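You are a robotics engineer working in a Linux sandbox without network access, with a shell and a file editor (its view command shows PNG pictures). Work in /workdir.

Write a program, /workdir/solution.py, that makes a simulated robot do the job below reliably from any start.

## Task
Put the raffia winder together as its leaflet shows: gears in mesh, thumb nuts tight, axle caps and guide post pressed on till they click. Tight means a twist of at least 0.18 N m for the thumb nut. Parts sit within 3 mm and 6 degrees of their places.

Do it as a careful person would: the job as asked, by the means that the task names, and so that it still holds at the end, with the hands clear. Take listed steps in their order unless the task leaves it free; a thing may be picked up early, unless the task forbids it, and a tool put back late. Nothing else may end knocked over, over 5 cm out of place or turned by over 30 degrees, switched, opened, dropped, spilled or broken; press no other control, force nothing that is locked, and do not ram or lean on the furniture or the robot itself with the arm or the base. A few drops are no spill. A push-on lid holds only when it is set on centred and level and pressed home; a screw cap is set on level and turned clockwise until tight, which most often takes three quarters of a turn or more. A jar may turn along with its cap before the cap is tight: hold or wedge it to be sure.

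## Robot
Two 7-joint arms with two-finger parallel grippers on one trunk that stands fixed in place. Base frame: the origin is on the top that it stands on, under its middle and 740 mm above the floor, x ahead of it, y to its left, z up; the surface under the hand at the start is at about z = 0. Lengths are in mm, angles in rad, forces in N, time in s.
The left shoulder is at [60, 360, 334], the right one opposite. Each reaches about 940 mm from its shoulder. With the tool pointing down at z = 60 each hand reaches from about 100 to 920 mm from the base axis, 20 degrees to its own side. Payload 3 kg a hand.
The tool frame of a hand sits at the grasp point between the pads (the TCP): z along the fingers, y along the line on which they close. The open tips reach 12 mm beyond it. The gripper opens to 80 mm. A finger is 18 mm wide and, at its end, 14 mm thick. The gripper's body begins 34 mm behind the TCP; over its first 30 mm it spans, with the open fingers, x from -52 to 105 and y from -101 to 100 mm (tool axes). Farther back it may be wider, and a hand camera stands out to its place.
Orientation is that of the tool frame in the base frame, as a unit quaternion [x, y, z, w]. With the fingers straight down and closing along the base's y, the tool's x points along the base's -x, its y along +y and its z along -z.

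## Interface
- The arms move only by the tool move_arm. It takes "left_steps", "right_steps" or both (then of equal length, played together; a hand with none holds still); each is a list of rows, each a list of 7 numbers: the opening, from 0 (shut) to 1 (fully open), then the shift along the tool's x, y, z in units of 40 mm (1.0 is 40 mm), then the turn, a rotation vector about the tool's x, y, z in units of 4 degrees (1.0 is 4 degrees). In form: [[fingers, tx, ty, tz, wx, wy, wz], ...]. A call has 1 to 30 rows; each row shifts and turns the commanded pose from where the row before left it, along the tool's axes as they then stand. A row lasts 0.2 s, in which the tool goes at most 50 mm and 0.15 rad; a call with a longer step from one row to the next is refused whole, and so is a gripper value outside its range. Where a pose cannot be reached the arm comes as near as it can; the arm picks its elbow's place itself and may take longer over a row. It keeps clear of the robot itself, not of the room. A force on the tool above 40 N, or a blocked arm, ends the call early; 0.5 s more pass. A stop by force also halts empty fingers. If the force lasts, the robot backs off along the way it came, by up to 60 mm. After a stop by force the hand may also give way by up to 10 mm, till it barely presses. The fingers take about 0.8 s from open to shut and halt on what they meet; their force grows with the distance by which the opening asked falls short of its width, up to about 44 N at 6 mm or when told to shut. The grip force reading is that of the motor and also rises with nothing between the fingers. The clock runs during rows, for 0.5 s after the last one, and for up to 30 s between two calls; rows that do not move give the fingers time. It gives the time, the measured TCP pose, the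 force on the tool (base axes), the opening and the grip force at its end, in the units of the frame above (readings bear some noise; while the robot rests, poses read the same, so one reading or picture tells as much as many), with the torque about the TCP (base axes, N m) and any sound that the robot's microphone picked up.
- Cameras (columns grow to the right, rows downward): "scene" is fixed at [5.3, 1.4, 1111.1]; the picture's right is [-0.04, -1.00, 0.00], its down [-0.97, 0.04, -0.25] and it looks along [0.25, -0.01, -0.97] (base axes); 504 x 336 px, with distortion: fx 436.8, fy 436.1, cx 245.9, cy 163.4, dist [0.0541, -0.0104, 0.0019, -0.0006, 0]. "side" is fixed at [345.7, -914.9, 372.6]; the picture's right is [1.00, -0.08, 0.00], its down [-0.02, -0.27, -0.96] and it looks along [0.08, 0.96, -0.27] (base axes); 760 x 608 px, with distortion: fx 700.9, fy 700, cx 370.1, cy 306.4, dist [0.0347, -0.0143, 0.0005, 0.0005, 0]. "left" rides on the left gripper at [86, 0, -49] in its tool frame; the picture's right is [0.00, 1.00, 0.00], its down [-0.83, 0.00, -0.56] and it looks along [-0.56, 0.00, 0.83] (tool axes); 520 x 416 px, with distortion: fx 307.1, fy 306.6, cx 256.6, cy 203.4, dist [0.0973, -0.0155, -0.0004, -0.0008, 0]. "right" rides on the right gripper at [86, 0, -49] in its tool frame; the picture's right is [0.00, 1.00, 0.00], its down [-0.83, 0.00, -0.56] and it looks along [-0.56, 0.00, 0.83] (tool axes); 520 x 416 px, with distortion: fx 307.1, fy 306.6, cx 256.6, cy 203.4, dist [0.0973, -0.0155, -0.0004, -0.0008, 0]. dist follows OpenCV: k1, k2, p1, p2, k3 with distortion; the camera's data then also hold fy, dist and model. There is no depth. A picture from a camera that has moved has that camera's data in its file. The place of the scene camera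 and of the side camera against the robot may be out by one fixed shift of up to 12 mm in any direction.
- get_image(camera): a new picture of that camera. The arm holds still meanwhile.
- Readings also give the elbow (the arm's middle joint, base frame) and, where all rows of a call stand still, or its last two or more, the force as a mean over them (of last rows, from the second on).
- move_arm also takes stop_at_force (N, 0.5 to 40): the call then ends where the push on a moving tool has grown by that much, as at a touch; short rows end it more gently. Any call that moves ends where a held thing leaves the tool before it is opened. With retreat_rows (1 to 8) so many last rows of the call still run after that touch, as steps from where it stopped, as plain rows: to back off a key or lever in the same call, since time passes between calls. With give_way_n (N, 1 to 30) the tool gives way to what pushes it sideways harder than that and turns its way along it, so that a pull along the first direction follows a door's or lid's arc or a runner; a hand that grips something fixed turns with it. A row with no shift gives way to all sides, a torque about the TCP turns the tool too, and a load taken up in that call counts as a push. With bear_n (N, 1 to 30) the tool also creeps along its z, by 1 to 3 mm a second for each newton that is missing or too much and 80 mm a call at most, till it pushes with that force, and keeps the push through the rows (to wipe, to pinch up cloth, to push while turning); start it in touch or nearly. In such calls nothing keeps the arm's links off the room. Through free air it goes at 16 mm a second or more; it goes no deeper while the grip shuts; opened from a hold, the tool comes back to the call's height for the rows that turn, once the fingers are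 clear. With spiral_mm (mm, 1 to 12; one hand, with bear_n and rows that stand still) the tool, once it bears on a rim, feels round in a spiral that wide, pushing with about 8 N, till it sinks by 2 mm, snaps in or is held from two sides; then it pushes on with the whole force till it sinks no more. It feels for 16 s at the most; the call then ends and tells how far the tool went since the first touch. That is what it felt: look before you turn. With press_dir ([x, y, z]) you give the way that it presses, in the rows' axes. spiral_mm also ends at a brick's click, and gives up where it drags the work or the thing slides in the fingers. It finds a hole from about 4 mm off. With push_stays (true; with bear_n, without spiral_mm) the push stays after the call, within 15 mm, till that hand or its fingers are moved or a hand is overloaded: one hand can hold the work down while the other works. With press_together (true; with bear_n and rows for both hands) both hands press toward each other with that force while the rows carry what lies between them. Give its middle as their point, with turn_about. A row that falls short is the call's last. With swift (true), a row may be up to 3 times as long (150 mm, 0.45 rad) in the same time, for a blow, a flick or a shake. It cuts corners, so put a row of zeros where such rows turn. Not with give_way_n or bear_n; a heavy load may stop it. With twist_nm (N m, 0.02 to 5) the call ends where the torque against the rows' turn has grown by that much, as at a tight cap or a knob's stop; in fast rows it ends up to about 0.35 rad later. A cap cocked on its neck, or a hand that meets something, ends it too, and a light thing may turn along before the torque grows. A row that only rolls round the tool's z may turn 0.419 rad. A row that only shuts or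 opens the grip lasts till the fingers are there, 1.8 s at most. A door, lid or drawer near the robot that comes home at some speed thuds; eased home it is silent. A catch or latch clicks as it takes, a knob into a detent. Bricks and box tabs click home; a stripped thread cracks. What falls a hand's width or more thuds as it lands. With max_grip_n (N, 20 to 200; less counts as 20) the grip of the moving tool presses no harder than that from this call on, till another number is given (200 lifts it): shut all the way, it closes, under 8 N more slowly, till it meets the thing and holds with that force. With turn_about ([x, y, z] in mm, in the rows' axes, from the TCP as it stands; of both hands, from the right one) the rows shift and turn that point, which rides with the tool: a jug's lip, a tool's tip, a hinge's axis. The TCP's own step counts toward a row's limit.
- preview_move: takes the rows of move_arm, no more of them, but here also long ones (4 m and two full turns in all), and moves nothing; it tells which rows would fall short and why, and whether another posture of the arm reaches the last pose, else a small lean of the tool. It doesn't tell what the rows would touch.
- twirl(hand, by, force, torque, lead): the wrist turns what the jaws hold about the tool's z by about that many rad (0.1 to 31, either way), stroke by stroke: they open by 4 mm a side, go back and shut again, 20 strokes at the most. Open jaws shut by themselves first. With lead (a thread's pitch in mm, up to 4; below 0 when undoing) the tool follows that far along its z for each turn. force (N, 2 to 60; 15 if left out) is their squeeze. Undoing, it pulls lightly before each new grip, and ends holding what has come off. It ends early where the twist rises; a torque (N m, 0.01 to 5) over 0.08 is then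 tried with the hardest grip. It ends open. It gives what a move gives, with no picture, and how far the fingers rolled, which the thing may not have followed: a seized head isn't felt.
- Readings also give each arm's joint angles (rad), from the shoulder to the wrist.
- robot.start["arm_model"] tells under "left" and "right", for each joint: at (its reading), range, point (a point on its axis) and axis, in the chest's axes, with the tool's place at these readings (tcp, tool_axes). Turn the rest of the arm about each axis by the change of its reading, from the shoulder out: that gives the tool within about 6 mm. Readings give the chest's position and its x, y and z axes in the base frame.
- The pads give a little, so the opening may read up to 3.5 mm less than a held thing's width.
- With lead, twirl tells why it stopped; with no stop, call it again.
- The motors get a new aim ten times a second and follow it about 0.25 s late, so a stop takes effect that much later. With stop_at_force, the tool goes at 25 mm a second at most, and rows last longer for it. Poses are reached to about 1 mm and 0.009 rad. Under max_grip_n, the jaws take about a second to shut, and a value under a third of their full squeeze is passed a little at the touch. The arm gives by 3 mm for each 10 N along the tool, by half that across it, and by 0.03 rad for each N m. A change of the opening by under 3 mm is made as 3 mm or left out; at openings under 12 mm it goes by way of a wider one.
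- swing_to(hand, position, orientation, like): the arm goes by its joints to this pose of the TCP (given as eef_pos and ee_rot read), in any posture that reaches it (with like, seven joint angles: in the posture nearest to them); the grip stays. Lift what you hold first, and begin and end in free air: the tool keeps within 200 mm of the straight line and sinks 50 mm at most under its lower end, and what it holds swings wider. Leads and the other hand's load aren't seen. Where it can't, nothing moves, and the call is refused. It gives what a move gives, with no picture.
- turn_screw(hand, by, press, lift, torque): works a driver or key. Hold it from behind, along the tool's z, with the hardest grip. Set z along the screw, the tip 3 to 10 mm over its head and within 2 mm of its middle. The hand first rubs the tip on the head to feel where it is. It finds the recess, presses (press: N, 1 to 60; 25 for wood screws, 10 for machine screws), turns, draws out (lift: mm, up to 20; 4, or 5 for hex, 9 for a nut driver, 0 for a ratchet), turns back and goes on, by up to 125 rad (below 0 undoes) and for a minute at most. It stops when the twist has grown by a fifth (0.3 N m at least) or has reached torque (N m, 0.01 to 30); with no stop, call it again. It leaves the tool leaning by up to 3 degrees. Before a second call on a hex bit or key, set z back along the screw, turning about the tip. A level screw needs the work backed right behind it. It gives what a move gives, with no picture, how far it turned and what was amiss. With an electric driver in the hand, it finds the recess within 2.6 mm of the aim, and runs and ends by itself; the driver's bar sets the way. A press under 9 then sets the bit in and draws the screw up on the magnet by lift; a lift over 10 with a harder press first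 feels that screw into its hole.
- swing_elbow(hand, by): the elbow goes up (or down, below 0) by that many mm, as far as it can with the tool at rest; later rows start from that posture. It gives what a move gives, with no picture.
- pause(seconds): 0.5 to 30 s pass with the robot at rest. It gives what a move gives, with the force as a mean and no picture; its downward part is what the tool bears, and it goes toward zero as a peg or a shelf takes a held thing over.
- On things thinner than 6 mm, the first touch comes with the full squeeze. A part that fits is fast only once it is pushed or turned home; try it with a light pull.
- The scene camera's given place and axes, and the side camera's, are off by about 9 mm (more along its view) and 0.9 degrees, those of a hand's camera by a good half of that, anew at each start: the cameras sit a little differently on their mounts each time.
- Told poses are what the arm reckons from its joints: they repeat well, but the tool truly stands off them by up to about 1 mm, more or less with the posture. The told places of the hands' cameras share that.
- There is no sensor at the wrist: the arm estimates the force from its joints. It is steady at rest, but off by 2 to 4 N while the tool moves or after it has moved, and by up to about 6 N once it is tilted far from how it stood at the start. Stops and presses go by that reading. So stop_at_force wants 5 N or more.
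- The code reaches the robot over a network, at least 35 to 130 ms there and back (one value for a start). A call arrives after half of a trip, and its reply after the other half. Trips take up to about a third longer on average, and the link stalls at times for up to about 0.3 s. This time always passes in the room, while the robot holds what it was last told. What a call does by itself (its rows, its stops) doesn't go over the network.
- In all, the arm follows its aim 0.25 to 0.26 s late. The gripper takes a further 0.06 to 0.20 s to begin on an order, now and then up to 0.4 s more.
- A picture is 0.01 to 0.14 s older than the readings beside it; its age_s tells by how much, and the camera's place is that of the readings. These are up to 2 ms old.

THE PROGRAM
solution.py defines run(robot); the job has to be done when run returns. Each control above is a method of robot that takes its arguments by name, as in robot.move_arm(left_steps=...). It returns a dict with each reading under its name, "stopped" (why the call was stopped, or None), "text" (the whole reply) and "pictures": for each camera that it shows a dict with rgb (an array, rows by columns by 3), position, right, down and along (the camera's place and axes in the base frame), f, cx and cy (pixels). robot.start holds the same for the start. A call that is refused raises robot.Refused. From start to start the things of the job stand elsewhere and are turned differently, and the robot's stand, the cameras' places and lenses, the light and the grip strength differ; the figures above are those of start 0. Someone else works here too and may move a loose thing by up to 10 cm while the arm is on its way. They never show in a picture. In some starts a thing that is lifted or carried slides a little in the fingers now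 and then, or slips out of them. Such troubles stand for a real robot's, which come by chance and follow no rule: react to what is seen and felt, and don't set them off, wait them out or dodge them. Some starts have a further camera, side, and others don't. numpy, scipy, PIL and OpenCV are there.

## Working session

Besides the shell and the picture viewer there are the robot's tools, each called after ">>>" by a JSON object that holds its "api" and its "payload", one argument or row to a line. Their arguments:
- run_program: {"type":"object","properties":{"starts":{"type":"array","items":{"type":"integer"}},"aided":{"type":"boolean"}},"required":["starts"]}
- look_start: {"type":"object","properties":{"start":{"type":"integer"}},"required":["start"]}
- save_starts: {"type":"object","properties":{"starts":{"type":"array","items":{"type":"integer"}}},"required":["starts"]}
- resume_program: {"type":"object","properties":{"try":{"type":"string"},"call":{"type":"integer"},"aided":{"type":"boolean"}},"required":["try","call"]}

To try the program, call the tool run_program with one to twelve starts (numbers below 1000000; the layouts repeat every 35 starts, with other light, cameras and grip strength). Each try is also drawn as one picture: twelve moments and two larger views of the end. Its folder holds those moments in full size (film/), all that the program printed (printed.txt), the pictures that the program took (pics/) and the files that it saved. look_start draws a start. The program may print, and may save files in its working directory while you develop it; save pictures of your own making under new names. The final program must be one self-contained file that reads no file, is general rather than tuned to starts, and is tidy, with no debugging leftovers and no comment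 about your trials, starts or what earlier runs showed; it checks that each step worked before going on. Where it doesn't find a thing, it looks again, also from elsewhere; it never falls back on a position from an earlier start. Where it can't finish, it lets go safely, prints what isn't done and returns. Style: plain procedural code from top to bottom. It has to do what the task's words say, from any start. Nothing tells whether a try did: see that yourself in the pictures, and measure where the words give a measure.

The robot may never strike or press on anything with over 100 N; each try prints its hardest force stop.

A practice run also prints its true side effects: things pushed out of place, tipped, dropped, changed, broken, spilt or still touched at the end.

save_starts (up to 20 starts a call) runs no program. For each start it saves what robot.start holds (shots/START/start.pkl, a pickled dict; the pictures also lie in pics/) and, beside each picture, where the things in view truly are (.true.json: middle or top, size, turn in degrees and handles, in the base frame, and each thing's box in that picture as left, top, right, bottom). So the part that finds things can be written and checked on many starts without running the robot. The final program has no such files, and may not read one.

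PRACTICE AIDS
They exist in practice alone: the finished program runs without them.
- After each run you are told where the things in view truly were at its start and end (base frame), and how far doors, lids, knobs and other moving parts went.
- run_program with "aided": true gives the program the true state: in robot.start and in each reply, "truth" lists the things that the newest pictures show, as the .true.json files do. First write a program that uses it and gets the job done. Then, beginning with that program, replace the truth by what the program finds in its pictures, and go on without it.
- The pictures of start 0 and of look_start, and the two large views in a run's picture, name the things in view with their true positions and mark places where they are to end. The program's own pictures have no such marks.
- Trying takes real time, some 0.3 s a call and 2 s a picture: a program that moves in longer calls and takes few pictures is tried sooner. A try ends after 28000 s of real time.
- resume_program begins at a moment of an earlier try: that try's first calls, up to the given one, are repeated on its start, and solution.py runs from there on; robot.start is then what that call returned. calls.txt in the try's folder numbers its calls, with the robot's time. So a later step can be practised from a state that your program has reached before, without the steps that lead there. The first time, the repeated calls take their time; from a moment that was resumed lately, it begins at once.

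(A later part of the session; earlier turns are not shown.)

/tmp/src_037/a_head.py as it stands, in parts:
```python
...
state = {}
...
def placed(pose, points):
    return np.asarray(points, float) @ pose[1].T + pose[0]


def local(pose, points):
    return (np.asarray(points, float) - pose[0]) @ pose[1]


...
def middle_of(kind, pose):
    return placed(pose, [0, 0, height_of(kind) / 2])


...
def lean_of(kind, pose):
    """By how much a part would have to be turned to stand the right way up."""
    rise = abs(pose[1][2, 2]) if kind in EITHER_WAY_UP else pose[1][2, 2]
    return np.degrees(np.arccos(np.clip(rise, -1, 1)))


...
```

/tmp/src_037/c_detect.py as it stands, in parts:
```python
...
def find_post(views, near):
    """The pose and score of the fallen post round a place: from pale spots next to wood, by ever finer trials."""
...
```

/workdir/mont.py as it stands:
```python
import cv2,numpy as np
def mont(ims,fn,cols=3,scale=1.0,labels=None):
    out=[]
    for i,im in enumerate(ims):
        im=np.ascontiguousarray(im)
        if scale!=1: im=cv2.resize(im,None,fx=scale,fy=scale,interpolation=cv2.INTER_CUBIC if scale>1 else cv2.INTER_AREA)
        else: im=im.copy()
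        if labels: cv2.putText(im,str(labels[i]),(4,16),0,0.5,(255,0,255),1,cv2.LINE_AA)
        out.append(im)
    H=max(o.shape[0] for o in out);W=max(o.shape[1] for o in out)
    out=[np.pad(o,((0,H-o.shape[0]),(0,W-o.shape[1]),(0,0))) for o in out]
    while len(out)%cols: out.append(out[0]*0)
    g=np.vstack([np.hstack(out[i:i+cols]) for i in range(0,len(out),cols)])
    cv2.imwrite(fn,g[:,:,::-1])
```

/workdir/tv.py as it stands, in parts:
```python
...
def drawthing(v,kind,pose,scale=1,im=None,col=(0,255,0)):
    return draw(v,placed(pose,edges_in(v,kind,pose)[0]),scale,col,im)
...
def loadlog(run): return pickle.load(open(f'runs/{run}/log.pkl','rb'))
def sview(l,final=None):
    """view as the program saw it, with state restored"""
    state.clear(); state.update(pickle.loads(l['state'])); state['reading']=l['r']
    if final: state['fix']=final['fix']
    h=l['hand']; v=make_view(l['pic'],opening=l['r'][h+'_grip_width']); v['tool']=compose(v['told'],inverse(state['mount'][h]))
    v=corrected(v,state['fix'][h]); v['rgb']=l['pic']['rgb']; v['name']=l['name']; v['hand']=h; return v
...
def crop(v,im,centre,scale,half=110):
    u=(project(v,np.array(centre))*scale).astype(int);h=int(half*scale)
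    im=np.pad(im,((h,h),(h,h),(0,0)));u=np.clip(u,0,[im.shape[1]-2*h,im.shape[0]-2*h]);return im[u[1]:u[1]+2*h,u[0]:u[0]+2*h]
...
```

>>> {"api": "run_program", "payload": {
  "starts": [0,2,4,5,8,9,11,14,17,21],
  "aided": true
}}

```text
start 0: the program ran to its end; ended at 587 s after 262 calls; force stops 0; side effects: none; picture: runs/038_start0/film.png
truly, at the start (base frame, mm): brass bush middle [229.0, -190.0, 5.0], turned 81.0 degrees; brass bush middle [347.0, 362.0, 5.0], turned 159.0 degrees; brass bush middle [308.0, -293.0, 5.0], turned -148.0 degrees; large gear middle [498.0, -368.0, 20.0], turned -146.0 degrees; small gear middle [231.0, -357.0, 20.0], turned -77.0 degrees; middle gear middle [374.0, -377.0, 9.0], turned 19.0 degrees; pillar middle [137.0, 217.0, 14.0], turned -54.0 degrees; pillar middle [178.0, 302.0, 14.0], turned -158.0 degrees; gear guard middle [500.0, 65.0, 15.0], turned -90.0 degrees; hand wheel middle [252.0, -92.0, 20.0], turned 174.0 degrees; reel middle [488.0, 344.0, 27.0], turned 20.0 degrees; card core middle [85.0, 220.0, 24.0], turned -173.0 degrees; top flange middle [216.0, 163.0, 9.0], turned -141.0 degrees; small raffia spool middle [179.0, 431.0, 25.0], turned -76.0 degrees; thumb nut middle [244.0, 78.0, 7.0], turned -33.0 degrees; thumb nut middle [393.0, -236.0, 7.0], turned 96.0 degrees
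truly, at the end (base frame, mm): brass bush middle [229.0, -190.0, 5.0], turned 81.0 degrees; brass bush middle [347.0, 362.0, 5.0], turned 159.0 degrees; brass bush middle [308.0, -293.0, 5.0], turned -148.0 degrees; large gear middle [498.0, -368.0, 20.0], turned -146.0 degrees; small gear middle [231.0, -357.0, 20.0], turned -77.0 degrees; middle gear middle [374.0, -377.0, 9.0], turned 19.0 degrees; pillar middle [385.0, 117.0, 32.0], turned -25.0 degrees; pillar middle [385.0, -93.0, 32.0], turned 174.0 degrees; gear guard middle [386.0, 11.0, 49.0], turned -90.0 degrees; hand wheel middle [252.0, -92.0, 20.0], turned 174.0 degrees; reel middle [422.0, 420.0, 27.0], turned 33.0 degrees; card core middle [85.0, 220.0, 24.0], turned -173.0 degrees; top flange middle [216.0, 163.0, 9.0], turned -141.0 degrees; small raffia spool middle [385.0, 214.0, 43.0], turned -92.0 degrees; thumb nut middle [244.0, 78.0, 7.0], turned -33.0 degrees; thumb nut middle [393.0, -236.0, 7.0], turned 96.0 degrees
Looking for it again: the post slipped from the fingers.
The winder is put together.

start 2: the program ran to its end; ended at 348 s after 163 calls; force stops 0; side effects: none; picture: runs/038_start2/film.png
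truly, at the start (base frame, mm): brass bush middle [160.0, 258.0, 5.0], turned 166.0 degrees; brass bush middle [460.0, 21.0, 5.0], turned -16.0 degrees; brass bush middle [202.0, 6.0, 5.0], turned -143.0 degrees; large gear middle [636.0, -344.0, 20.0], turned 164.0 degrees; small gear middle [327.0, -280.0, 20.0], turned -123.0 degrees; middle gear middle [249.0, -60.0, 9.0], turned -161.0 degrees; pillar middle [444.0, -25.0, 14.0], turned 160.0 degrees; pillar middle [253.0, 209.0, 14.0], turned 24.0 degrees; gear guard middle [500.0, -35.0, 15.0], turned -90.0 degrees; hand wheel middle [434.0, -276.0, 20.0], turned -153.0 degrees; reel middle [408.0, 218.0, 27.0], turned -60.0 degrees; card core middle [97.0, -26.0, 24.0], turned 65.0 degrees; top flange middle [263.0, 99.0, 9.0], turned 51.0 degrees; small raffia spool middle [454.0, 311.0, 25.0], turned 174.0 degrees; thumb nut middle [295.0, -151.0, 7.0], turned 153.0 degrees; thumb nut middle [299.0, -451.0, 7.0], turned 14.0 degrees
truly, at the end (base frame, mm): brass bush middle [160.0, 258.0, 5.0], turned 166.0 degrees; brass bush middle [460.0, 21.0, 5.0], turned -16.0 degrees; brass bush middle [202.0, 6.0, 5.0], turned -143.0 degrees; large gear middle [636.0, -344.0, 20.0], turned 164.0 degrees; small gear middle [327.0, -280.0, 20.0], turned -123.0 degrees; middle gear middle [249.0, -60.0, 9.0], turned -161.0 degrees; pillar middle [385.0, -193.0, 32.0], turned 9.0 degrees; pillar middle [385.0, 17.0, 32.0], turned 38.0 degrees; gear guard middle [386.0, -88.0, 49.0], turned -90.0 degrees; hand wheel middle [434.0, -276.0, 20.0], turned -153.0 degrees; reel middle [408.0, 218.0, 27.0], turned -60.0 degrees; card core middle [97.0, -26.0, 24.0], turned 65.0 degrees; top flange middle [263.0,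 99.0, 9.0], turned 51.0 degrees; small raffia spool middle [385.0, 112.0, 43.0], turned 145.0 degrees; thumb nut middle [295.0, -151.0, 7.0], turned 153.0 degrees; thumb nut middle [299.0, -451.0, 7.0], turned 14.0 degrees
Looking for it again: the post slipped from the fingers.
The winder is put together.

start 4: the program ran to its end; ended at 460 s after 220 calls; force stops 0; side effects: none; picture: runs/038_start4/film.png
truly, at the start (base frame, mm): brass bush middle [369.0, 218.0, 5.0], turned -5.0 degrees; brass bush middle [456.0, -49.0, 5.0], turned -37.0 degrees; brass bush middle [144.0, -4.0, 5.0], turned -153.0 degrees; large gear middle [208.0, -262.0, 20.0], turned 115.0 degrees; small gear middle [273.0, -371.0, 20.0], turned -153.0 degrees; middle gear middle [132.0, -115.0, 9.0], turned 7.0 degrees; pillar middle [202.0, 36.0, 14.0], turned 149.0 degrees; pillar middle [448.0, -159.0, 14.0], turned 74.0 degrees; gear guard middle [500.0, -35.0, 15.0], turned -90.0 degrees; hand wheel middle [602.0, -347.0, 20.0], turned -68.0 degrees; reel middle [287.0, 367.0, 27.0], turned 14.0 degrees; card core middle [258.0, -37.0, 24.0], turned 151.0 degrees; top flange middle [394.0, 319.0, 9.0], turned -95.0 degrees; small raffia spool middle [445.0, 218.0, 25.0], turned -154.0 degrees; thumb nut middle [481.0, -343.0, 7.0], turned 82.0 degrees; thumb nut middle [455.0, -279.0, 7.0], turned -85.0 degrees
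truly, at the end (base frame, mm): brass bush middle [369.0, 218.0, 5.0], turned -5.0 degrees; brass bush middle [456.0, -49.0, 5.0], turned -37.0 degrees; brass bush middle [144.0, -4.0, 5.0], turned -153.0 degrees; large gear middle [208.0, -262.0, 20.0], turned 115.0 degrees; small gear middle [273.0, -371.0, 20.0], turned -153.0 degrees; middle gear middle [132.0, -115.0, 9.0], turned 7.0 degrees; pillar middle [385.0, 17.0, 32.0], turned 105.0 degrees; pillar middle [385.0, -193.0, 32.0], turned 114.0 degrees; gear guard middle [384.0, -87.0, 49.0], turned -90.0 degrees; hand wheel middle [602.0, -347.0, 20.0], turned -68.0 degrees; reel middle [287.0, 367.0, 27.0], turned 14.0 degrees; card core middle [258.0, -37.0, 24.0], turned 151.0 degrees; top flange middle [394.0, 319.0, 9.0], turned -95.0 degrees; small raffia spool middle [385.0, 113.0, 43.0], turned -154.0 degrees; thumb nut middle [481.0, -343.0, 7.0], turned 82.0 degrees; thumb nut middle [455.0, -279.0, 7.0], turned -85.0 degrees
Looking for it again: the post slipped from the fingers.
The winder is put together.

start 5: the program ran to its end; ended at 367 s after 187 calls; force stops 0; side effects: none; picture: runs/038_start5/film.png
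truly, at the start (base frame, mm): brass bush middle [251.0, 100.0, 5.0], turned 133.0 degrees; brass bush middle [236.0, -19.0, 5.0], turned -168.0 degrees; brass bush middle [252.0, 33.0, 5.0], turned 66.0 degrees; large gear middle [336.0, -316.0, 20.0], turned 20.0 degrees; small gear middle [288.0, -99.0, 20.0], turned -148.0 degrees; middle gear middle [526.0, -461.0, 9.0], turned 135.0 degrees; pillar middle [211.0, 69.0, 14.0], turned 87.0 degrees; pillar middle [306.0, 64.0, 14.0], turned 85.0 degrees; gear guard middle [500.0, -35.0, 15.0], turned -90.0 degrees; hand wheel middle [536.0, -329.0, 20.0], turned -3.0 degrees; reel middle [148.0, -37.0, 27.0], turned 48.0 degrees; card core middle [288.0, 282.0, 24.0], turned 68.0 degrees; top flange middle [304.0, 357.0, 9.0], turned -18.0 degrees; small raffia spool middle [531.0, 280.0, 25.0], turned 46.0 degrees; thumb nut middle [442.0, -39.0, 7.0], turned 146.0 degrees; thumb nut middle [150.0, -165.0, 7.0], turned -128.0 degrees
truly, at the end (base frame, mm): brass bush middle [251.0, 100.0, 5.0], turned 133.0 degrees; brass bush middle [236.0, -19.0, 5.0], turned -168.0 degrees; brass bush middle [252.0, 33.0, 5.0], turned 66.0 degrees; large gear middle [336.0, -316.0, 20.0], turned 20.0 degrees; small gear middle [288.0, -99.0, 20.0], turned -148.0 degrees; middle gear middle [526.0, -461.0, 9.0], turned 135.0 degrees; pillar middle [385.0, 18.0, 32.0], turned 70.0 degrees; pillar middle [385.0, -193.0, 32.0], turned 130.0 degrees; gear guard middle [385.0, -87.0, 49.0], turned -90.0 degrees; hand wheel middle [536.0, -329.0, 20.0], turned -3.0 degrees; reel middle [148.0, -37.0, 27.0], turned 48.0 degrees; card core middle [288.0, 282.0, 24.0], turned 68.0 degrees; top flange middle [304.0, 357.0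, 9.0], turned -18.0 degrees; small raffia spool middle [385.0, 113.0, 43.0], turned 13.0 degrees; thumb nut middle [442.0, -39.0, 7.0], turned 146.0 degrees; thumb nut middle [150.0, -165.0, 7.0], turned -128.0 degrees
Looking for it again: the post slipped from the fingers.
The winder is put together.

start 8: the program ran to its end; ended at 935 s after 386 calls; force stops 1, the hardest at 47 N; side effects: none; picture: runs/038_start8/film.png
truly, at the start (base frame, mm): brass bush middle [219.0, -205.0, 5.0], turned 117.0 degrees; brass bush middle [355.0, 234.0, 5.0], turned 3.0 degrees; brass bush middle [491.0, 108.0, 5.0], turned -158.0 degrees; large gear middle [233.0, -7.0, 20.0], turned -169.0 degrees; small gear middle [277.0, 112.0, 20.0], turned 98.0 degrees; middle gear middle [213.0, -275.0, 9.0], turned -133.0 degrees; pillar middle [296.0, -82.0, 14.0], turned -73.0 degrees; pillar middle [123.0, 177.0, 14.0], turned -143.0 degrees; gear guard middle [500.0, -35.0, 15.0], turned -90.0 degrees; hand wheel middle [429.0, -311.0, 20.0], turned -171.0 degrees; reel middle [241.0, 355.0, 27.0], turned -113.0 degrees; card core middle [325.0, 419.0, 24.0], turned -137.0 degrees; top flange middle [607.0, 330.0, 9.0], turned -93.0 degrees; small raffia spool middle [459.0, 226.0, 25.0], turned -14.0 degrees; thumb nut middle [229.0, -99.0, 7.0], turned -158.0 degrees; thumb nut middle [347.0, -415.0, 7.0], turned 68.0 degrees
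truly, at the end (base frame, mm): brass bush middle [219.0, -205.0, 5.0], turned 117.0 degrees; brass bush middle [355.0, 234.0, 5.0], turned 3.0 degrees; brass bush middle [495.0, 113.0, 5.0], turned -154.0 degrees; large gear middle [233.0, -7.0, 20.0], turned -169.0 degrees; small gear middle [277.0, 112.0, 20.0], turned 98.0 degrees; middle gear middle [213.0, -275.0, 9.0], turned -133.0 degrees; pillar middle [385.0, 17.0, 32.0], turned -103.0 degrees; pillar middle [385.0, -193.0, 32.0], turned 169.0 degrees; gear guard middle [385.0, -89.0, 49.0], turned -90.0 degrees; hand wheel middle [429.0, -311.0, 20.0], turned -171.0 degrees; reel middle [241.0, 355.0, 27.0], turned -113.0 degrees; card core middle [325.0, 419.0, 24.0], turned -137.0 degrees; top flange middle [607.0, 330.0, 9.0], turned -93.0 degrees; small raffia spool middle [386.0, 114.0, 43.0], turned 1.0 degrees; thumb nut middle [229.0, -99.0, 7.0], turned -158.0 degrees; thumb nut middle [347.0, -415.0, 7.0], turned 68.0 degrees
Looking for it again: the post slipped from the fingers.
Stopped: no post is to be seen. Not fitted: post

start 9: the program ran to its end; ended at 403 s after 204 calls; force stops 0; side effects: none; picture: runs/038_start9/film.png
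truly, at the start (base frame, mm): brass bush middle [252.0, 170.0, 5.0], turned -52.0 degrees; brass bush middle [317.0, -26.0, 5.0], turned 106.0 degrees; brass bush middle [303.0, -111.0, 5.0], turned -122.0 degrees; large gear middle [398.0, -470.0, 20.0], turned 113.0 degrees; small gear middle [165.0, -229.0, 20.0], turned 65.0 degrees; middle gear middle [281.0, 67.0, 9.0], turned 94.0 degrees; pillar middle [172.0, 56.0, 14.0], turned -76.0 degrees; pillar middle [206.0, 180.0, 14.0], turned 152.0 degrees; gear guard middle [500.0, -35.0, 15.0], turned -90.0 degrees; hand wheel middle [485.0, -263.0, 20.0], turned -167.0 degrees; reel middle [527.0, 378.0, 27.0], turned 94.0 degrees; card core middle [131.0, 168.0, 24.0], turned -27.0 degrees; top flange middle [400.0, 351.0, 9.0], turned -12.0 degrees; small raffia spool middle [533.0, 228.0, 25.0], turned -62.0 degrees; thumb nut middle [267.0, -53.0, 7.0], turned 30.0 degrees; thumb nut middle [528.0, -402.0, 7.0], turned 167.0 degrees
truly, at the end (base frame, mm): brass bush middle [252.0, 170.0, 5.0], turned -52.0 degrees; brass bush middle [317.0, -26.0, 5.0], turned 106.0 degrees; brass bush middle [303.0, -111.0, 5.0], turned -122.0 degrees; large gear middle [398.0, -470.0, 20.0], turned 113.0 degrees; small gear middle [165.0, -229.0, 20.0], turned 65.0 degrees; middle gear middle [281.0, 67.0, 9.0], turned 94.0 degrees; pillar middle [385.0, 17.0, 32.0], turned -91.0 degrees; pillar middle [385.0, -193.0, 32.0], turned -174.0 degrees; gear guard middle [386.0, -87.0, 49.0], turned -90.0 degrees; hand wheel middle [485.0, -263.0, 20.0], turned -167.0 degrees; reel middle [527.0, 378.0, 27.0], turned 94.0 degrees; card core middle [131.0, 168.0, 24.0], turned -27.0 degrees; top flange middle [400.0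, 351.0, 9.0], turned -12.0 degrees; small raffia spool middle [386.0, 114.0, 43.0], turned -110.0 degrees; thumb nut middle [267.0, -53.0, 7.0], turned 30.0 degrees; thumb nut middle [528.0, -402.0, 7.0], turned 167.0 degrees
Looking for it again: the post slipped from the fingers.
Looking for it again: the post slipped from the fingers.
The winder is put together.

start 11: the program ran to its end; ended at 413 s after 198 calls; force stops 0; side effects: none; picture: runs/038_start11/film.png
truly, at the start (base frame, mm): brass bush middle [339.0, 275.0, 5.0], turned -151.0 degrees; brass bush middle [316.0, 140.0, 5.0], turned 86.0 degrees; brass bush middle [449.0, -37.0, 5.0], turned -128.0 degrees; large gear middle [156.0, -230.0, 20.0], turned -35.0 degrees; small gear middle [222.0, -48.0, 20.0], turned 140.0 degrees; middle gear middle [261.0, -214.0, 9.0], turned 44.0 degrees; pillar middle [301.0, 11.0, 14.0], turned -36.0 degrees; pillar middle [279.0, -101.0, 14.0], turned 149.0 degrees; gear guard middle [500.0, -85.0, 15.0], turned -90.0 degrees; hand wheel middle [435.0, -361.0, 20.0], turned 100.0 degrees; reel middle [332.0, 204.0, 27.0], turned 33.0 degrees; card core middle [109.0, -44.0, 24.0], turned -97.0 degrees; top flange middle [515.0, 248.0, 9.0], turned -26.0 degrees; small raffia spool middle [341.0, 353.0, 25.0], turned 167.0 degrees; thumb nut middle [538.0, -502.0, 7.0], turned -121.0 degrees; thumb nut middle [501.0, -453.0, 7.0], turned -111.0 degrees
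truly, at the end (base frame, mm): brass bush middle [339.0, 275.0, 5.0], turned -151.0 degrees; brass bush middle [316.0, 140.0, 5.0], turned 86.0 degrees; brass bush middle [449.0, -37.0, 5.0], turned -128.0 degrees; large gear middle [156.0, -230.0, 20.0], turned -35.0 degrees; small gear middle [222.0, -48.0, 20.0], turned 140.0 degrees; middle gear middle [261.0, -214.0, 9.0], turned 44.0 degrees; pillar middle [385.0, -33.0, 32.0], turned -21.0 degrees; pillar middle [385.0, -243.0, 32.0], turned -165.0 degrees; gear guard middle [385.0, -138.0, 49.0], turned -90.0 degrees; hand wheel middle [435.0, -361.0, 20.0], turned 100.0 degrees; reel middle [332.0, 204.0, 27.0], turned 33.0 degrees; card core middle [109.0, -44.0, 24.0], turned -97.0 degrees; top flange middle [515.0, 248.0, 9.0], turned -26.0 degrees; small raffia spool middle [385.0, 63.0, 43.0], turned 136.0 degrees; thumb nut middle [538.0, -502.0, 7.0], turned -121.0 degrees; thumb nut middle [501.0, -453.0, 7.0], turned -111.0 degrees
Looking for it again: the post slipped from the fingers.
The winder is put together.

start 14: the program ran to its end; ended at 489 s after 256 calls; force stops 1, the hardest at 40 N; side effects: none; picture: runs/038_start14/film.png
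truly, at the start (base frame, mm): brass bush middle [177.0, -173.0, 5.0], turned -158.0 degrees; brass bush middle [306.0, 34.0, 5.0], turned -61.0 degrees; brass bush middle [304.0, 144.0, 5.0], turned -95.0 degrees; large gear middle [82.0, -231.0, 20.0], turned -132.0 degrees; small gear middle [267.0, 238.0, 20.0], turned -159.0 degrees; middle gear middle [275.0, -81.0, 9.0], turned -167.0 degrees; pillar middle [303.0, -10.0, 14.0], turned 148.0 degrees; pillar middle [492.0, 350.0, 14.0], turned 20.0 degrees; gear guard middle [500.0, 65.0, 15.0], turned -90.0 degrees; hand wheel middle [507.0, -300.0, 20.0], turned 62.0 degrees; reel middle [226.0, 470.0, 27.0], turned -148.0 degrees; card core middle [333.0, 368.0, 24.0], turned 124.0 degrees; top flange middle [410.0, 446.0, 9.0], turned -157.0 degrees; small raffia spool middle [411.0, 300.0, 25.0], turned 96.0 degrees; thumb nut middle [298.0, -264.0, 7.0], turned 138.0 degrees; thumb nut middle [262.0, 128.0, 7.0], turned 172.0 degrees
truly, at the end (base frame, mm): brass bush middle [177.0, -173.0, 5.0], turned -158.0 degrees; brass bush middle [306.0, 34.0, 5.0], turned -61.0 degrees; brass bush middle [304.0, 144.0, 5.0], turned -95.0 degrees; large gear middle [82.0, -231.0, 20.0], turned -132.0 degrees; small gear middle [267.0, 238.0, 20.0], turned -159.0 degrees; middle gear middle [275.0, -81.0, 9.0], turned -167.0 degrees; pillar middle [385.0, -93.0, 32.0], turned 111.0 degrees; pillar middle [385.0, 117.0, 32.0], turned 20.0 degrees; gear guard middle [385.0, 12.0, 49.0], turned -90.0 degrees; hand wheel middle [507.0, -300.0, 20.0], turned 62.0 degrees; reel middle [226.0, 470.0, 27.0], turned -148.0 degrees; card core middle [333.0, 368.0, 24.0], turned 124.0 degrees; top flange middle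 [410.0, 446.0, 9.0], turned -157.0 degrees; small raffia spool middle [385.0, 213.0, 43.0], turned 158.0 degrees; thumb nut middle [298.0, -264.0, 7.0], turned 138.0 degrees; thumb nut middle [262.0, 128.0, 7.0], turned 172.0 degrees
Looking for it again: the post slipped from the fingers.
Looking for it again: the post slipped from the fingers.
Stopped: no post is to be seen. Not fitted: post

start 17: the program ran to its end; ended at 436 s after 209 calls; force stops 0; side effects: none; picture: runs/038_start17/film.png
truly, at the start (base frame, mm): brass bush middle [325.0, 208.0, 5.0], turned 152.0 degrees; brass bush middle [461.0, -83.0, 5.0], turned 38.0 degrees; brass bush middle [280.0, 91.0, 5.0], turned -174.0 degrees; large gear middle [284.0, -248.0, 20.0], turned 85.0 degrees; small gear middle [238.0, -376.0, 20.0], turned 86.0 degrees; middle gear middle [277.0, 31.0, 9.0], turned -86.0 degrees; pillar middle [116.0, 208.0, 14.0], turned -135.0 degrees; pillar middle [194.0, -20.0, 14.0], turned 135.0 degrees; gear guard middle [500.0, -35.0, 15.0], turned -90.0 degrees; hand wheel middle [348.0, -460.0, 20.0], turned -88.0 degrees; reel middle [223.0, 186.0, 27.0], turned 16.0 degrees; card core middle [255.0, -105.0, 24.0], turned -50.0 degrees; top flange middle [344.0, 357.0, 9.0], turned 162.0 degrees; small raffia spool middle [608.0, 230.0, 25.0], turned 112.0 degrees; thumb nut middle [280.0, -168.0, 7.0], turned 145.0 degrees; thumb nut middle [474.0, -188.0, 7.0], turned 114.0 degrees
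truly, at the end (base frame, mm): brass bush middle [325.0, 208.0, 5.0], turned 152.0 degrees; brass bush middle [461.0, -83.0, 5.0], turned 38.0 degrees; brass bush middle [280.0, 91.0, 5.0], turned -174.0 degrees; large gear middle [284.0, -248.0, 20.0], turned 85.0 degrees; small gear middle [238.0, -376.0, 20.0], turned 86.0 degrees; middle gear middle [277.0, 31.0, 9.0], turned -86.0 degrees; pillar middle [385.0, -193.0, 32.0], turned -180.0 degrees; pillar middle [385.0, 17.0, 32.0], turned 119.0 degrees; gear guard middle [386.0, -87.0, 49.0], turned -90.0 degrees; hand wheel middle [348.0, -460.0, 20.0], turned -88.0 degrees; reel middle [223.0, 186.0, 27.0], turned 16.0 degrees; card core middle [255.0, -105.0, 24.0], turned -50.0 degrees; top flange middle [344.0, 357.0, 9.0], turned 162.0 degrees; small raffia spool middle [386.0, 114.0, 43.0], turned 127.0 degrees; thumb nut middle [280.0, -168.0, 7.0], turned 145.0 degrees; thumb nut middle [474.0, -188.0, 7.0], turned 114.0 degrees
Looking for it again: the post slipped from the fingers.
The winder is put together.

start 21: the program ran to its end; ended at 642 s after 286 calls; force stops 0; side effects: none; picture: runs/038_start21/film.png
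truly, at the start (base frame, mm): brass bush middle [355.0, 216.0, 5.0], turned 28.0 degrees; brass bush middle [218.0, -313.0, 5.0], turned 96.0 degrees; brass bush middle [233.0, -58.0, 5.0], turned -12.0 degrees; large gear middle [103.0, -214.0, 20.0], turned -65.0 degrees; small gear middle [242.0, -112.0, 20.0], turned -18.0 degrees; middle gear middle [206.0, -498.0, 9.0], turned -65.0 degrees; pillar middle [226.0, 252.0, 14.0], turned -47.0 degrees; pillar middle [96.0, 67.0, 14.0], turned 19.0 degrees; gear guard middle [450.0, -85.0, 15.0], turned -90.0 degrees; hand wheel middle [475.0, -376.0, 20.0], turned 28.0 degrees; reel middle [289.0, 164.0, 27.0], turned 20.0 degrees; card core middle [282.0, 364.0, 24.0], turned 48.0 degrees; top flange middle [393.0, 325.0, 9.0], turned -155.0 degrees; small raffia spool middle [437.0, 169.0, 25.0], turned 132.0 degrees; thumb nut middle [292.0, -305.0, 7.0], turned -78.0 degrees; thumb nut middle [250.0, -412.0, 7.0], turned -62.0 degrees
truly, at the end (base frame, mm): brass bush middle [355.0, 216.0, 5.0], turned 28.0 degrees; brass bush middle [218.0, -313.0, 5.0], turned 96.0 degrees; brass bush middle [233.0, -58.0, 5.0], turned -12.0 degrees; large gear middle [103.0, -214.0, 20.0], turned -65.0 degrees; small gear middle [242.0, -112.0, 20.0], turned -18.0 degrees; middle gear middle [206.0, -498.0, 9.0], turned -65.0 degrees; pillar middle [335.0, -243.0, 32.0], turned -92.0 degrees; pillar middle [335.0, -33.0, 32.0], turned -114.0 degrees; gear guard middle [336.0, -137.0, 49.0], turned -90.0 degrees; hand wheel middle [475.0, -376.0, 20.0], turned 28.0 degrees; reel middle [289.0, 164.0, 27.0], turned 20.0 degrees; card core middle [282.0, 364.0, 24.0], turned 48.0 degrees; top flange middle [393.0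, 325.0, 9.0], turned -155.0 degrees; small raffia spool middle [336.0, 63.0, 43.0], turned 147.0 degrees; thumb nut middle [292.0, -305.0, 7.0], turned -78.0 degrees; thumb nut middle [250.0, -412.0, 7.0], turned -62.0 degrees
Looking for it again: the post slipped from the fingers.
Looking for it again: the post slipped from the fingers.
The winder is put together.
```

```bash
cd /workdir; for s in 8 14 9 21 0; do echo "== $s"; sed -n '/===== 4 post/,$p' runs/038_start$s/dev.txt | grep -v "found \[\|search \[\|swing" | sed 's/the force on the tool changed by as much as was asked; the comma.\{0,3\}/touch/; s/row [0-9]* (.* hand): //' | cut -c1-150; done
```

```text
== 8
[141] ===== 4 post t 278.2
[147] pick post [485.2 155.2   0.4] l471 y11 t0 ro0 score 1 True w 21.9 
[149] DROP post [384.5  63.2 154.3] kit [ -0.2  98.3 154.3] 8
[151] caught False
[161] find post 3 [ 92.4 128.2   9.4] [ 37.2 -28.3   2.3] 0.82 87 
[165]   move_ l [464.2 104.3  25.2] F [-0.2  0.9  1.4] Mz -0.04 w 28.2 | touch
[167] pick post [437.7 123.9   7.4] l478 y-5 t25 ro0 score 1 False LEAN 87 w 28.2 
[177] pick post [438.6 123.9   7.3] r616 y-85 t25 ro0 score 1 True LEAN 87 w 14.7 
[182] set down True [125.9 112.8 129.9] r477 y-52 t25 ro2
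[183] PREVIEW right hand would fall short: row 2, 3, 4 (row 2: the arm would meet the other arm; short by 18.0 mm and 0.0 rad; another posture of the 
[184] PREVIEW right hand would fall short: row 2, 3 (row 2: the arm would meet the other arm; short by 64.0 mm and 0.0 rad; another posture of the arm
[196] find post 3 [-245.1  157.3   19.9] [40.1 22.1 -9.5] 0.89 102 
[202] pick post [ 99.7 100.1  28.9] l246 y92 t45 ro0 score 1 True LEAN 101 w 20.4 
[206] grip 0.11 moved [0. 0. 0.] [0. 0. 0.] 
[206] over l440 y-94 t-56 ro1 seat [384.7  62.    4.5] shift [ 0.2 -1.6  0.5]
[209]   move_ l [390.3  67.2  98.5] F [0.9 2.7 1.1] Mz 0.17 w 20.4 | touch 
[210]   move_ l [391.5  65.3  90.6] F [0.9 2.  3.7] Mz 0.04 w 20.7 |  | the left tool went since the first touch: [0.8, -1.9, -8.2]
[210] lowered True 5.5 off [ 2.1 -1.9]
[213]   move_ l [391.6  63.9  70.4] F [1.  2.6 1.5] Mz 0.07 w 20.4 | the force on the tool passed its limit at 47 N (the readings are  | 
[225] on pin [-0.3 -0.2  2.4] yaw -135.1 match 0.06 
[225] on pin [ 0.1 -0.2  5.9] yaw -135.1 match 0.06 
[229] on pin [-0.3  0.3 -2. ] yaw -135.1 match 0.03 
[229] on pin [-0.3 -0.2 18.4] yaw -135.1 match 0.07 
[232] on pin [-0.1  0.1 -2.1] yaw -135.1 match 0.15 
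[232] on pin [-0.1 -0.1 13.1] yaw -135.1 match 0.02 
[232] on pin [-0.  -0.2 29.2] yaw -135.1 match 0.08 
[232] stuck False
[232] on pin [-0.3 -0.2 18.4] yaw -135.1 match 0.07 
[232] stuck False
[232] on pin [ 0.1 -0.2 29.3] yaw -135.1 match 0.09 
[232] stuck False
[232] confirm False seat yaw -135.1
[241] find post 3 [-15.2  74.4  30.2] [39.6 24.3  5.3] 0.51 83 
[246] shove True post
[260] find post 3 [ 30.  132.3  27.2] [-28.1 -37.3   2.2] 0.45 87 
[269] shove True post
[279] find post 3 [-12.7  66.4  28. ] [46.7  1.2  1.8] 0.42 88 
[283]   move_ l [417.6  32.7  54.5] F [3.6 2.  3. ] Mz 0.05 w 34.5 | touch
[285] pick post [324.3  30.7  26.4] l480 y44 t45 ro0 score 1 False LEAN 87 w 34.5 
[292]   move_ r [419.3  35.5  52.8] F [ 2.9 -0.3  2.2] Mz -0.16 w 34.5 | the force on the tool changed by as much as was asked; the comm | 
[294] pick post [325.5  31.5  26.8] r526 y-47 t45 ro0 score 1 False LEAN 86 w 34.5 
[300] pick post [324.4  30.5  27. ] l478 y45 t35 ro0 score 1 False LEAN 86 w 34.5 
[304] ELBOW right [-1.1 -0.3  2.2  2.6  0.2  0.2  1. ] [47.0, -200.0, 618.0]
[307] shove True post
[320] find post 3 [74. 63. 46.] [-44.3   8.5 -12.4] 0.3 105 
[335] find post 3 [28.7 23.2 36.2] [-11.3  41.7  17.9] 0.24 67 
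[347] find post 3 [ 5.3 68.9 30.4] [46.3  2.2  6.3] 0.37 82 
[356] find post 3 [-9.7 20.5 63. ] [ -4.5  43.3 -17.1] 0.27 112 
[371] find post 3 [ -34.2 -142.5   43.4] [27.8 37.2  5.2] 0.3 84 
[384] find post 3 [-26.2 174.  -14.9] [-10.    2.6  45.6] 0.39 13 
[386] end t 935.2 cpu 323
== 14
[132] ===== 4 post t 272.2
[138] pick post [484.7 254.9   0.3] l437 y14 t0 ro0 score 1 True w 21.9 
[140] DROP post [437.6 203.5 169.6] kit [ 53.  138.6 169.6] -16
[142] caught False
[152] find post 3 [197.2 151.9  38.4] [ -1.7 -42.2  20.1] 0.39 64 
[161] find post 3 [177.1  31.5  19.7] [-6.4 45.2 -9.9] 0.31 102 
[170] find post 3 [126.3 281.6  12.5] [16.9 43.   7.1] 0.76 81 
[176]   move_ l [527.4 380.5  31.9] F [-0.3  0.5  0.1] Mz -0.07 w 0.0 | the force on the tool passed its limit at 40 N (the readings are  | 
[178] pick post [493.4 303.1   5.3] l465 y-114 t-28 ro0 score 1 False LEAN 81 w 33.9 
[186] pick post [496.2 304.6   5.4] l466 y66 t53 ro0 score 1 True LEAN 81 w 19.2 
[190] grip 0.45 moved [-0.2 -0.   0.3] [-0.   0.1 -0. ] 
[190] over l380 y-119 t-28 ro-1 seat [383.7 163.3   4.3] shift [-0.8  0.2  0.3]
[193]   move_ l [394.9 169.1  92.5] F [ 2.2  2.6 -0.3] Mz -0.06 w 0.0 | the held thing left the tool; the commanded pose is now the measu | 
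[196] on pin [ 0.4  0.9 -0.8] yaw 0.1 match 0.44 
[196] on pin [-0.1  0.6 16.9] yaw 0.1 match 0.27 
[196] stuck False
[196] caught False
[205] ELBOW left [-0.2 -0.3  0.9  2.8  0.4  0.6  1.3] [32.0, 288.9, 651.7]
[206] find post 3 [136.6  77.    5.7] [46.3 -2.4  6.3] 0.36 82 
[214] ELBOW left [-0.7 -0.7  1.7  2.4  0.9  0.9  0.9] [-40.1, 161.9, 572.9]
[217] find post 3 [-27.   24.7  35.7] [16.7 40.5 16.5] 0.26 69 
[225] ELBOW left [-0.5 -0.5  0.9  2.9  0.7  0.7  1.1] [-0.3, 252.1, 635.9]
[227] find post 3 [ 20.9 117.9  55.2] [-15.1 -40.1  18.7] 0.25 66 
[236] find post 3 [10.1 -1.3 40.4] [-38.4 -12.6  23.5] 0.39 60 
[244] ELBOW left [ 0.3 -0.2  0.9  2.7  0.3  0.6  1.3] [13.0, 305.1, 653.1]
[245] find post 3 [ -44.  -134.9   57.3] [33.9 32.1 -3.1] 0.29 94 
[254] find post 3 [-26.9 172.4 -14.5] [-9.8  6.4 45.3] 0.4 15 
[256] end t 489.0 cpu 118
== 9
[134] ===== 4 post t 272.4
[140] pick post [485.  154.7   0.3] l472 y11 t0 ro0 score 1 True w 21.8 
[142] DROP post [437.7 103.8 169.4] kit [ 52.9 138.8 169.4] -12
[143]   move_ l [437.7 103.8 169.5] F [0.6 0.9 2.7] Mz -0.01 w 35.6 |  | heard: thud
[144] caught False
[154] find post 3 [ 68.9 214.7  13.7] [24.3 38.8  9.4] 0.7 78 
[161] pick post [431.  143.4   4.3] l440 y-102 t-28 ro0 score 1 False LEAN 78 w 34.0 
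[168] pick post [432.6 145.4   4.4] l440 y77 t45 ro0 score 1 False LEAN 78 w 34.0 
[174]   move_ l [483.2 227.1  85.6] F [1.4 1.1 2.4] Mz -0.12 w 0.0 | the held thing left the tool; the commanded pose is now the measu | 
[184] find post 3 [ 73.5 223.    9.4] [21.9 41.2  2.3] 0.76 87 
[190] pick post [434.5 143.9   7.2] l439 y-100 t-28 ro0 score 1 True LEAN 87 w 21.1 
[193] grip 0.75 moved [ 0.1  0.  -0.2] [ 0. -0. -0.] 
[193] over l444 y56 t59 ro1 seat [384.7  63.2   4.1] shift [-0.1  0.4  0.1]
[197] lowered True 3.2 off [-0.5 -0.3]
[198]   move_ l [391.7  64.7  74.2] F [ 0.1  0.5 19.4] Mz 0.0 w 21.1 |  | heard: snap
[202] on pin [ 0.4 -0.4  0.5] yaw -165.0 match 0.76 
[202] on pin [ 0.4 -0.4  3.5] yaw -165.0 match 0.72 
[202] confirm True seat yaw -165.0
[204] end t 402.8 cpu 89
== 21
[141] ===== 4 post t 294.8
[147] pick post [435.2 105.1   0.5] r598 y-6 t0 ro0 score 1 True w 20.6 
[149] DROP post [435.  104.5 170.8] kit [ 99.8 189.4 170.8] 11
[151] caught False
[164] find post 3 [156.1 181.4  13.2] [16.5 43.1  7.2] 0.72 81 
[169] shove True post
[179] find post 3 [165.2 207.7  12.6] [15.3 43.5  7.5] 0.87 81 
[186] pick post [485.6  79.8   5.2] l496 y-85 t-28 ro0 score 1 False LEAN 81 w 34.0 
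[194] pick post [488.6  79.4   5.2] l495 y95 t53 ro0 score 1 False LEAN 81 w 34.0 
[201] pick post [487.7  80.1   5.3] l499 y94 t45 ro0 score 1 False LEAN 81 w 34.0 
[208] pick post [491.2  86.5   6.8] l498 y-86 t-15 ro0 score 1 True LEAN 81 w 20.0 
[212] grip 0.05 moved [0. 0. 0.] [0. 0. 0.] 
[212] over l445 y84 t65 ro1 seat [334.2  12.7   4.3] shift [-1.  -0.4  0.3]
[215]   move_ l [338.9  17.1  98.2] F [-1.2 -0.9  2.3] Mz -0.12 w 0.0 | the held thing left the tool; the commanded pose is now the measu | heard: thu
[218] on pin [-0.  -0.2 -1.9] yaw 0.0 match -0.05 
[218] on pin [-0.4 -0.1 29. ] yaw 0.0 match -0.02 
[218] stuck False
[218] caught False
[228] find post 3 [-5.8 92.6 55.5] [ -8.1 -45.8  -5.1] 0.26 96 
[240] find post 3 [19.3 -1.5 34.9] [-40.4 -17.5  15.7] 0.24 70 
[251] find post 3 [-26.5 169.2 -19.5] [-7.2  8.9 45.3] 0.23 14 
[260] find post 3 [-187.8   78.4    9.4] [16.4 43.7  2.3] 0.72 87 
[270] pick post [130.5 -50.1   7.4] r402 y174 t-28 ro-0 score 1 True LEAN 87 w 20.8 
[274] grip 0.79 moved [-0.2 -0.  -0. ] [-0.  0.  0.] 
[274] over r471 y-10 t59 ro0 seat [335.8  13.8   3.5] shift [ 0.5  0.7 -0.5]
[278] lowered True 2.0 off [-0.5 -1.1]
[279]   move_ r [341.   18.4  84.6] F [ 2.8  0.2 -1.3] Mz -0.17 w 20.6 | touchheard: snap
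[283] on pin [ 0.  -0.1  0. ] yaw -135.2 match 0.77 
[283] on pin [ 0.1 -0.1  3.4] yaw -135.2 match 0.69 
[283] confirm True seat yaw -135.2
[286] end t 641.6 cpu 168
== 0
[179] ===== 4 post t 372.7
[185] pick post [483.5 256.5   0.1] l438 y-1 t0 ro0 score 1 True w 20.6 
[187] DROP post [436.9 204.6 170.3] kit [ 52.5 138.2 170.3] -14
[188]   move_ l [436.8 204.6 170.1] F [-0.8 -0.9  2.8] Mz 0.11 w 36.6 |  | heard: thud
[189] caught False
[199] find post 3 [114.7 232.2   9.4] [-46.   -7.9   2.3] 0.69 87 
[205] pick reel [489.6 347.    0.6] l427 y2 t0 ro0 score 0.75 True w 26.4 err [-1.4  1.  -0.2] tilt 0
[208] grip 0.7 moved [-0.   0.1  0.2] [-0.  -0.1 -0. ] err [-1.4  0.6  0.3] tilt 0
[209]   move_ l [421.2 420.1  56.9] F [ 0.1 -0.6  2.2] Mz -0.03 w 26.4 | touch 
[211] set down True [420.8 419.5 101.8] l366 y6 t-0 ro-0
[220] pick post [546.9 303.5   7.6] r802 y-46 t-15 ro0 score 1 True LEAN 87 w 14.8 
[222] ELBOW right [ 0.1  1.   1.1  2.3 -0.9  0.8 -1.4] [338.0, -255.1, 469.1]
[227] set down True [105.8  95.  137.6] r457 y111 t-20 ro2
[240] find post 3 [-263.8   34.4    9.4] [45.1 12.1  2.3] 0.94 87 
[247] pick post [75.7 87.5  7.3] l269 y-96 t-28 ro0 score 1 True LEAN 87 w 20.7 
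[252] grip 0.9 moved [-0.5  0.1 -0.1] [-0. -0.  0.] 
[252] over l385 y45 t59 ro-0 seat [384.  163.8   4.2] shift [-1.1  1.3  0.2]
[255] lowered True 2.9 off [-0.1 -0.1]
[256]   move_ l [391.6 165.3  86.3] F [ 0.3 -1.  -4. ] Mz 0.11 w 20.7 | touch heard: snap
[260] on pin [ 0.1 -0.5  2.5] yaw -165.0 match 0.75 
[260] on pin [ 0.1 -0.5  4.2] yaw -165.0 match 0.74 
[260] confirm True seat yaw -165.0
[262] end t 587.1 cpu 240
```

```bash
cd /workdir; export OMP_NUM_THREADS=1 OPENBLAS_NUM_THREADS=1 PYTHONPATH=.:$PYTHONPATH; cat > /tmp/pv.py <<'EOF'
from tv import *
import tv
def views_before(run,n,k=3):
    L=[l for l in loadlog(run) if int(l['name'].split()[0])<=n][-k:]
    return [sview(l) for l in L]
if __name__=='__main__':
  ims=[]
  for run,n,near in (('038_start14',170,(126,281)),('038_start21',179,(165,207)),('038_start9',154,(69,214)),('038_start8',196,(-245,157))):
    V=views_before(run,n);K=state['kit']['right']
    pose,sc=find_post(V,placed(K,[*near,0]));print(run,sc,local(K,middle_of('post',pose)),lean_of('post',pose),[local(K,v['camera'][0]).round() for v in V])
    for v in V:
        im=drawthing(v,'post',pose,3); ims.append(crop(v,im,middle_of('post',pose),3,200))
  mont(ims,'v/a.png',3)
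EOF
sed -n 40,50p tv.py; python /tmp/pv.py
```

```text
def crop(v,im,centre,scale,half=110):
    u=(project(v,np.array(centre))*scale).astype(int);h=int(half*scale)
    im=np.pad(im,((h,h),(h,h),(0,0)));u=np.clip(u,0,[im.shape[1]-2*h,im.shape[0]-2*h]);return im[u[1]:u[1]+2*h,u[0]:u[0]+2*h]
def nearest_truth(l,kind,pos):
    T=l['truth'];T=T['things'] if isinstance(T,dict) else T or []
    T=[x for x in T if NAME.get(x['name'],x['name'])==kind]
    return min(T,key=lambda x:np.linalg.norm(np.array(x['centre'])-pos)) if T else None
038_start14 0.7572046735668365 [126.35 281.58  12.51] 81.01322947139325 [array([ 20., 286., 294.]), array([ 26., 432., 212.]), array([ 30., 145., 211.])]
038_start21 0.8733435492987818 [165.14 207.55  12.68] 80.6335147429948 [array([123., 195., 308.]), array([192., 275., 248.]), array([ 54.,  60., 222.])]
038_start9 0.7005931120029725 [ 68.73 214.61  13.65] 78.48963379917834 [array([ 34., 155., 294.]), array([108., 265., 215.]), array([-42.,  42., 213.])]
038_start8 0.8841395311508745 [-245.09  157.61   20.14] 102.22501640344012 [array([-266.,  180.,  301.]), array([-264.,  177.,  262.]), array([-289.,  146.,  262.])]
```

View /workdir/v/a.png

```text
read_image /workdir/v/a.png failed: ret.returncode=1, ret.stderr=b'convert: the picture is 3600x4800 pixels; each side may be at most 4096\n'
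```

```bash
cd /workdir; export OMP_NUM_THREADS=1 OPENBLAS_NUM_THREADS=1 PYTHONPATH=.:$PYTHONPATH; python -c "
import cv2
im=cv2.imread('v/a.png');o=[]
import numpy as np
rows=[np.hstack([im[r*1200+330:r*1200+870,c*1200+330:c*1200+870] for c in range(3)]) for r in range(4)]
cv2.imwrite('v/b.png',cv2.resize(np.vstack(rows),None,fx=0.7,fy=0.7,interpolation=cv2.INTER_AREA))"
```

```text
(no output)
```

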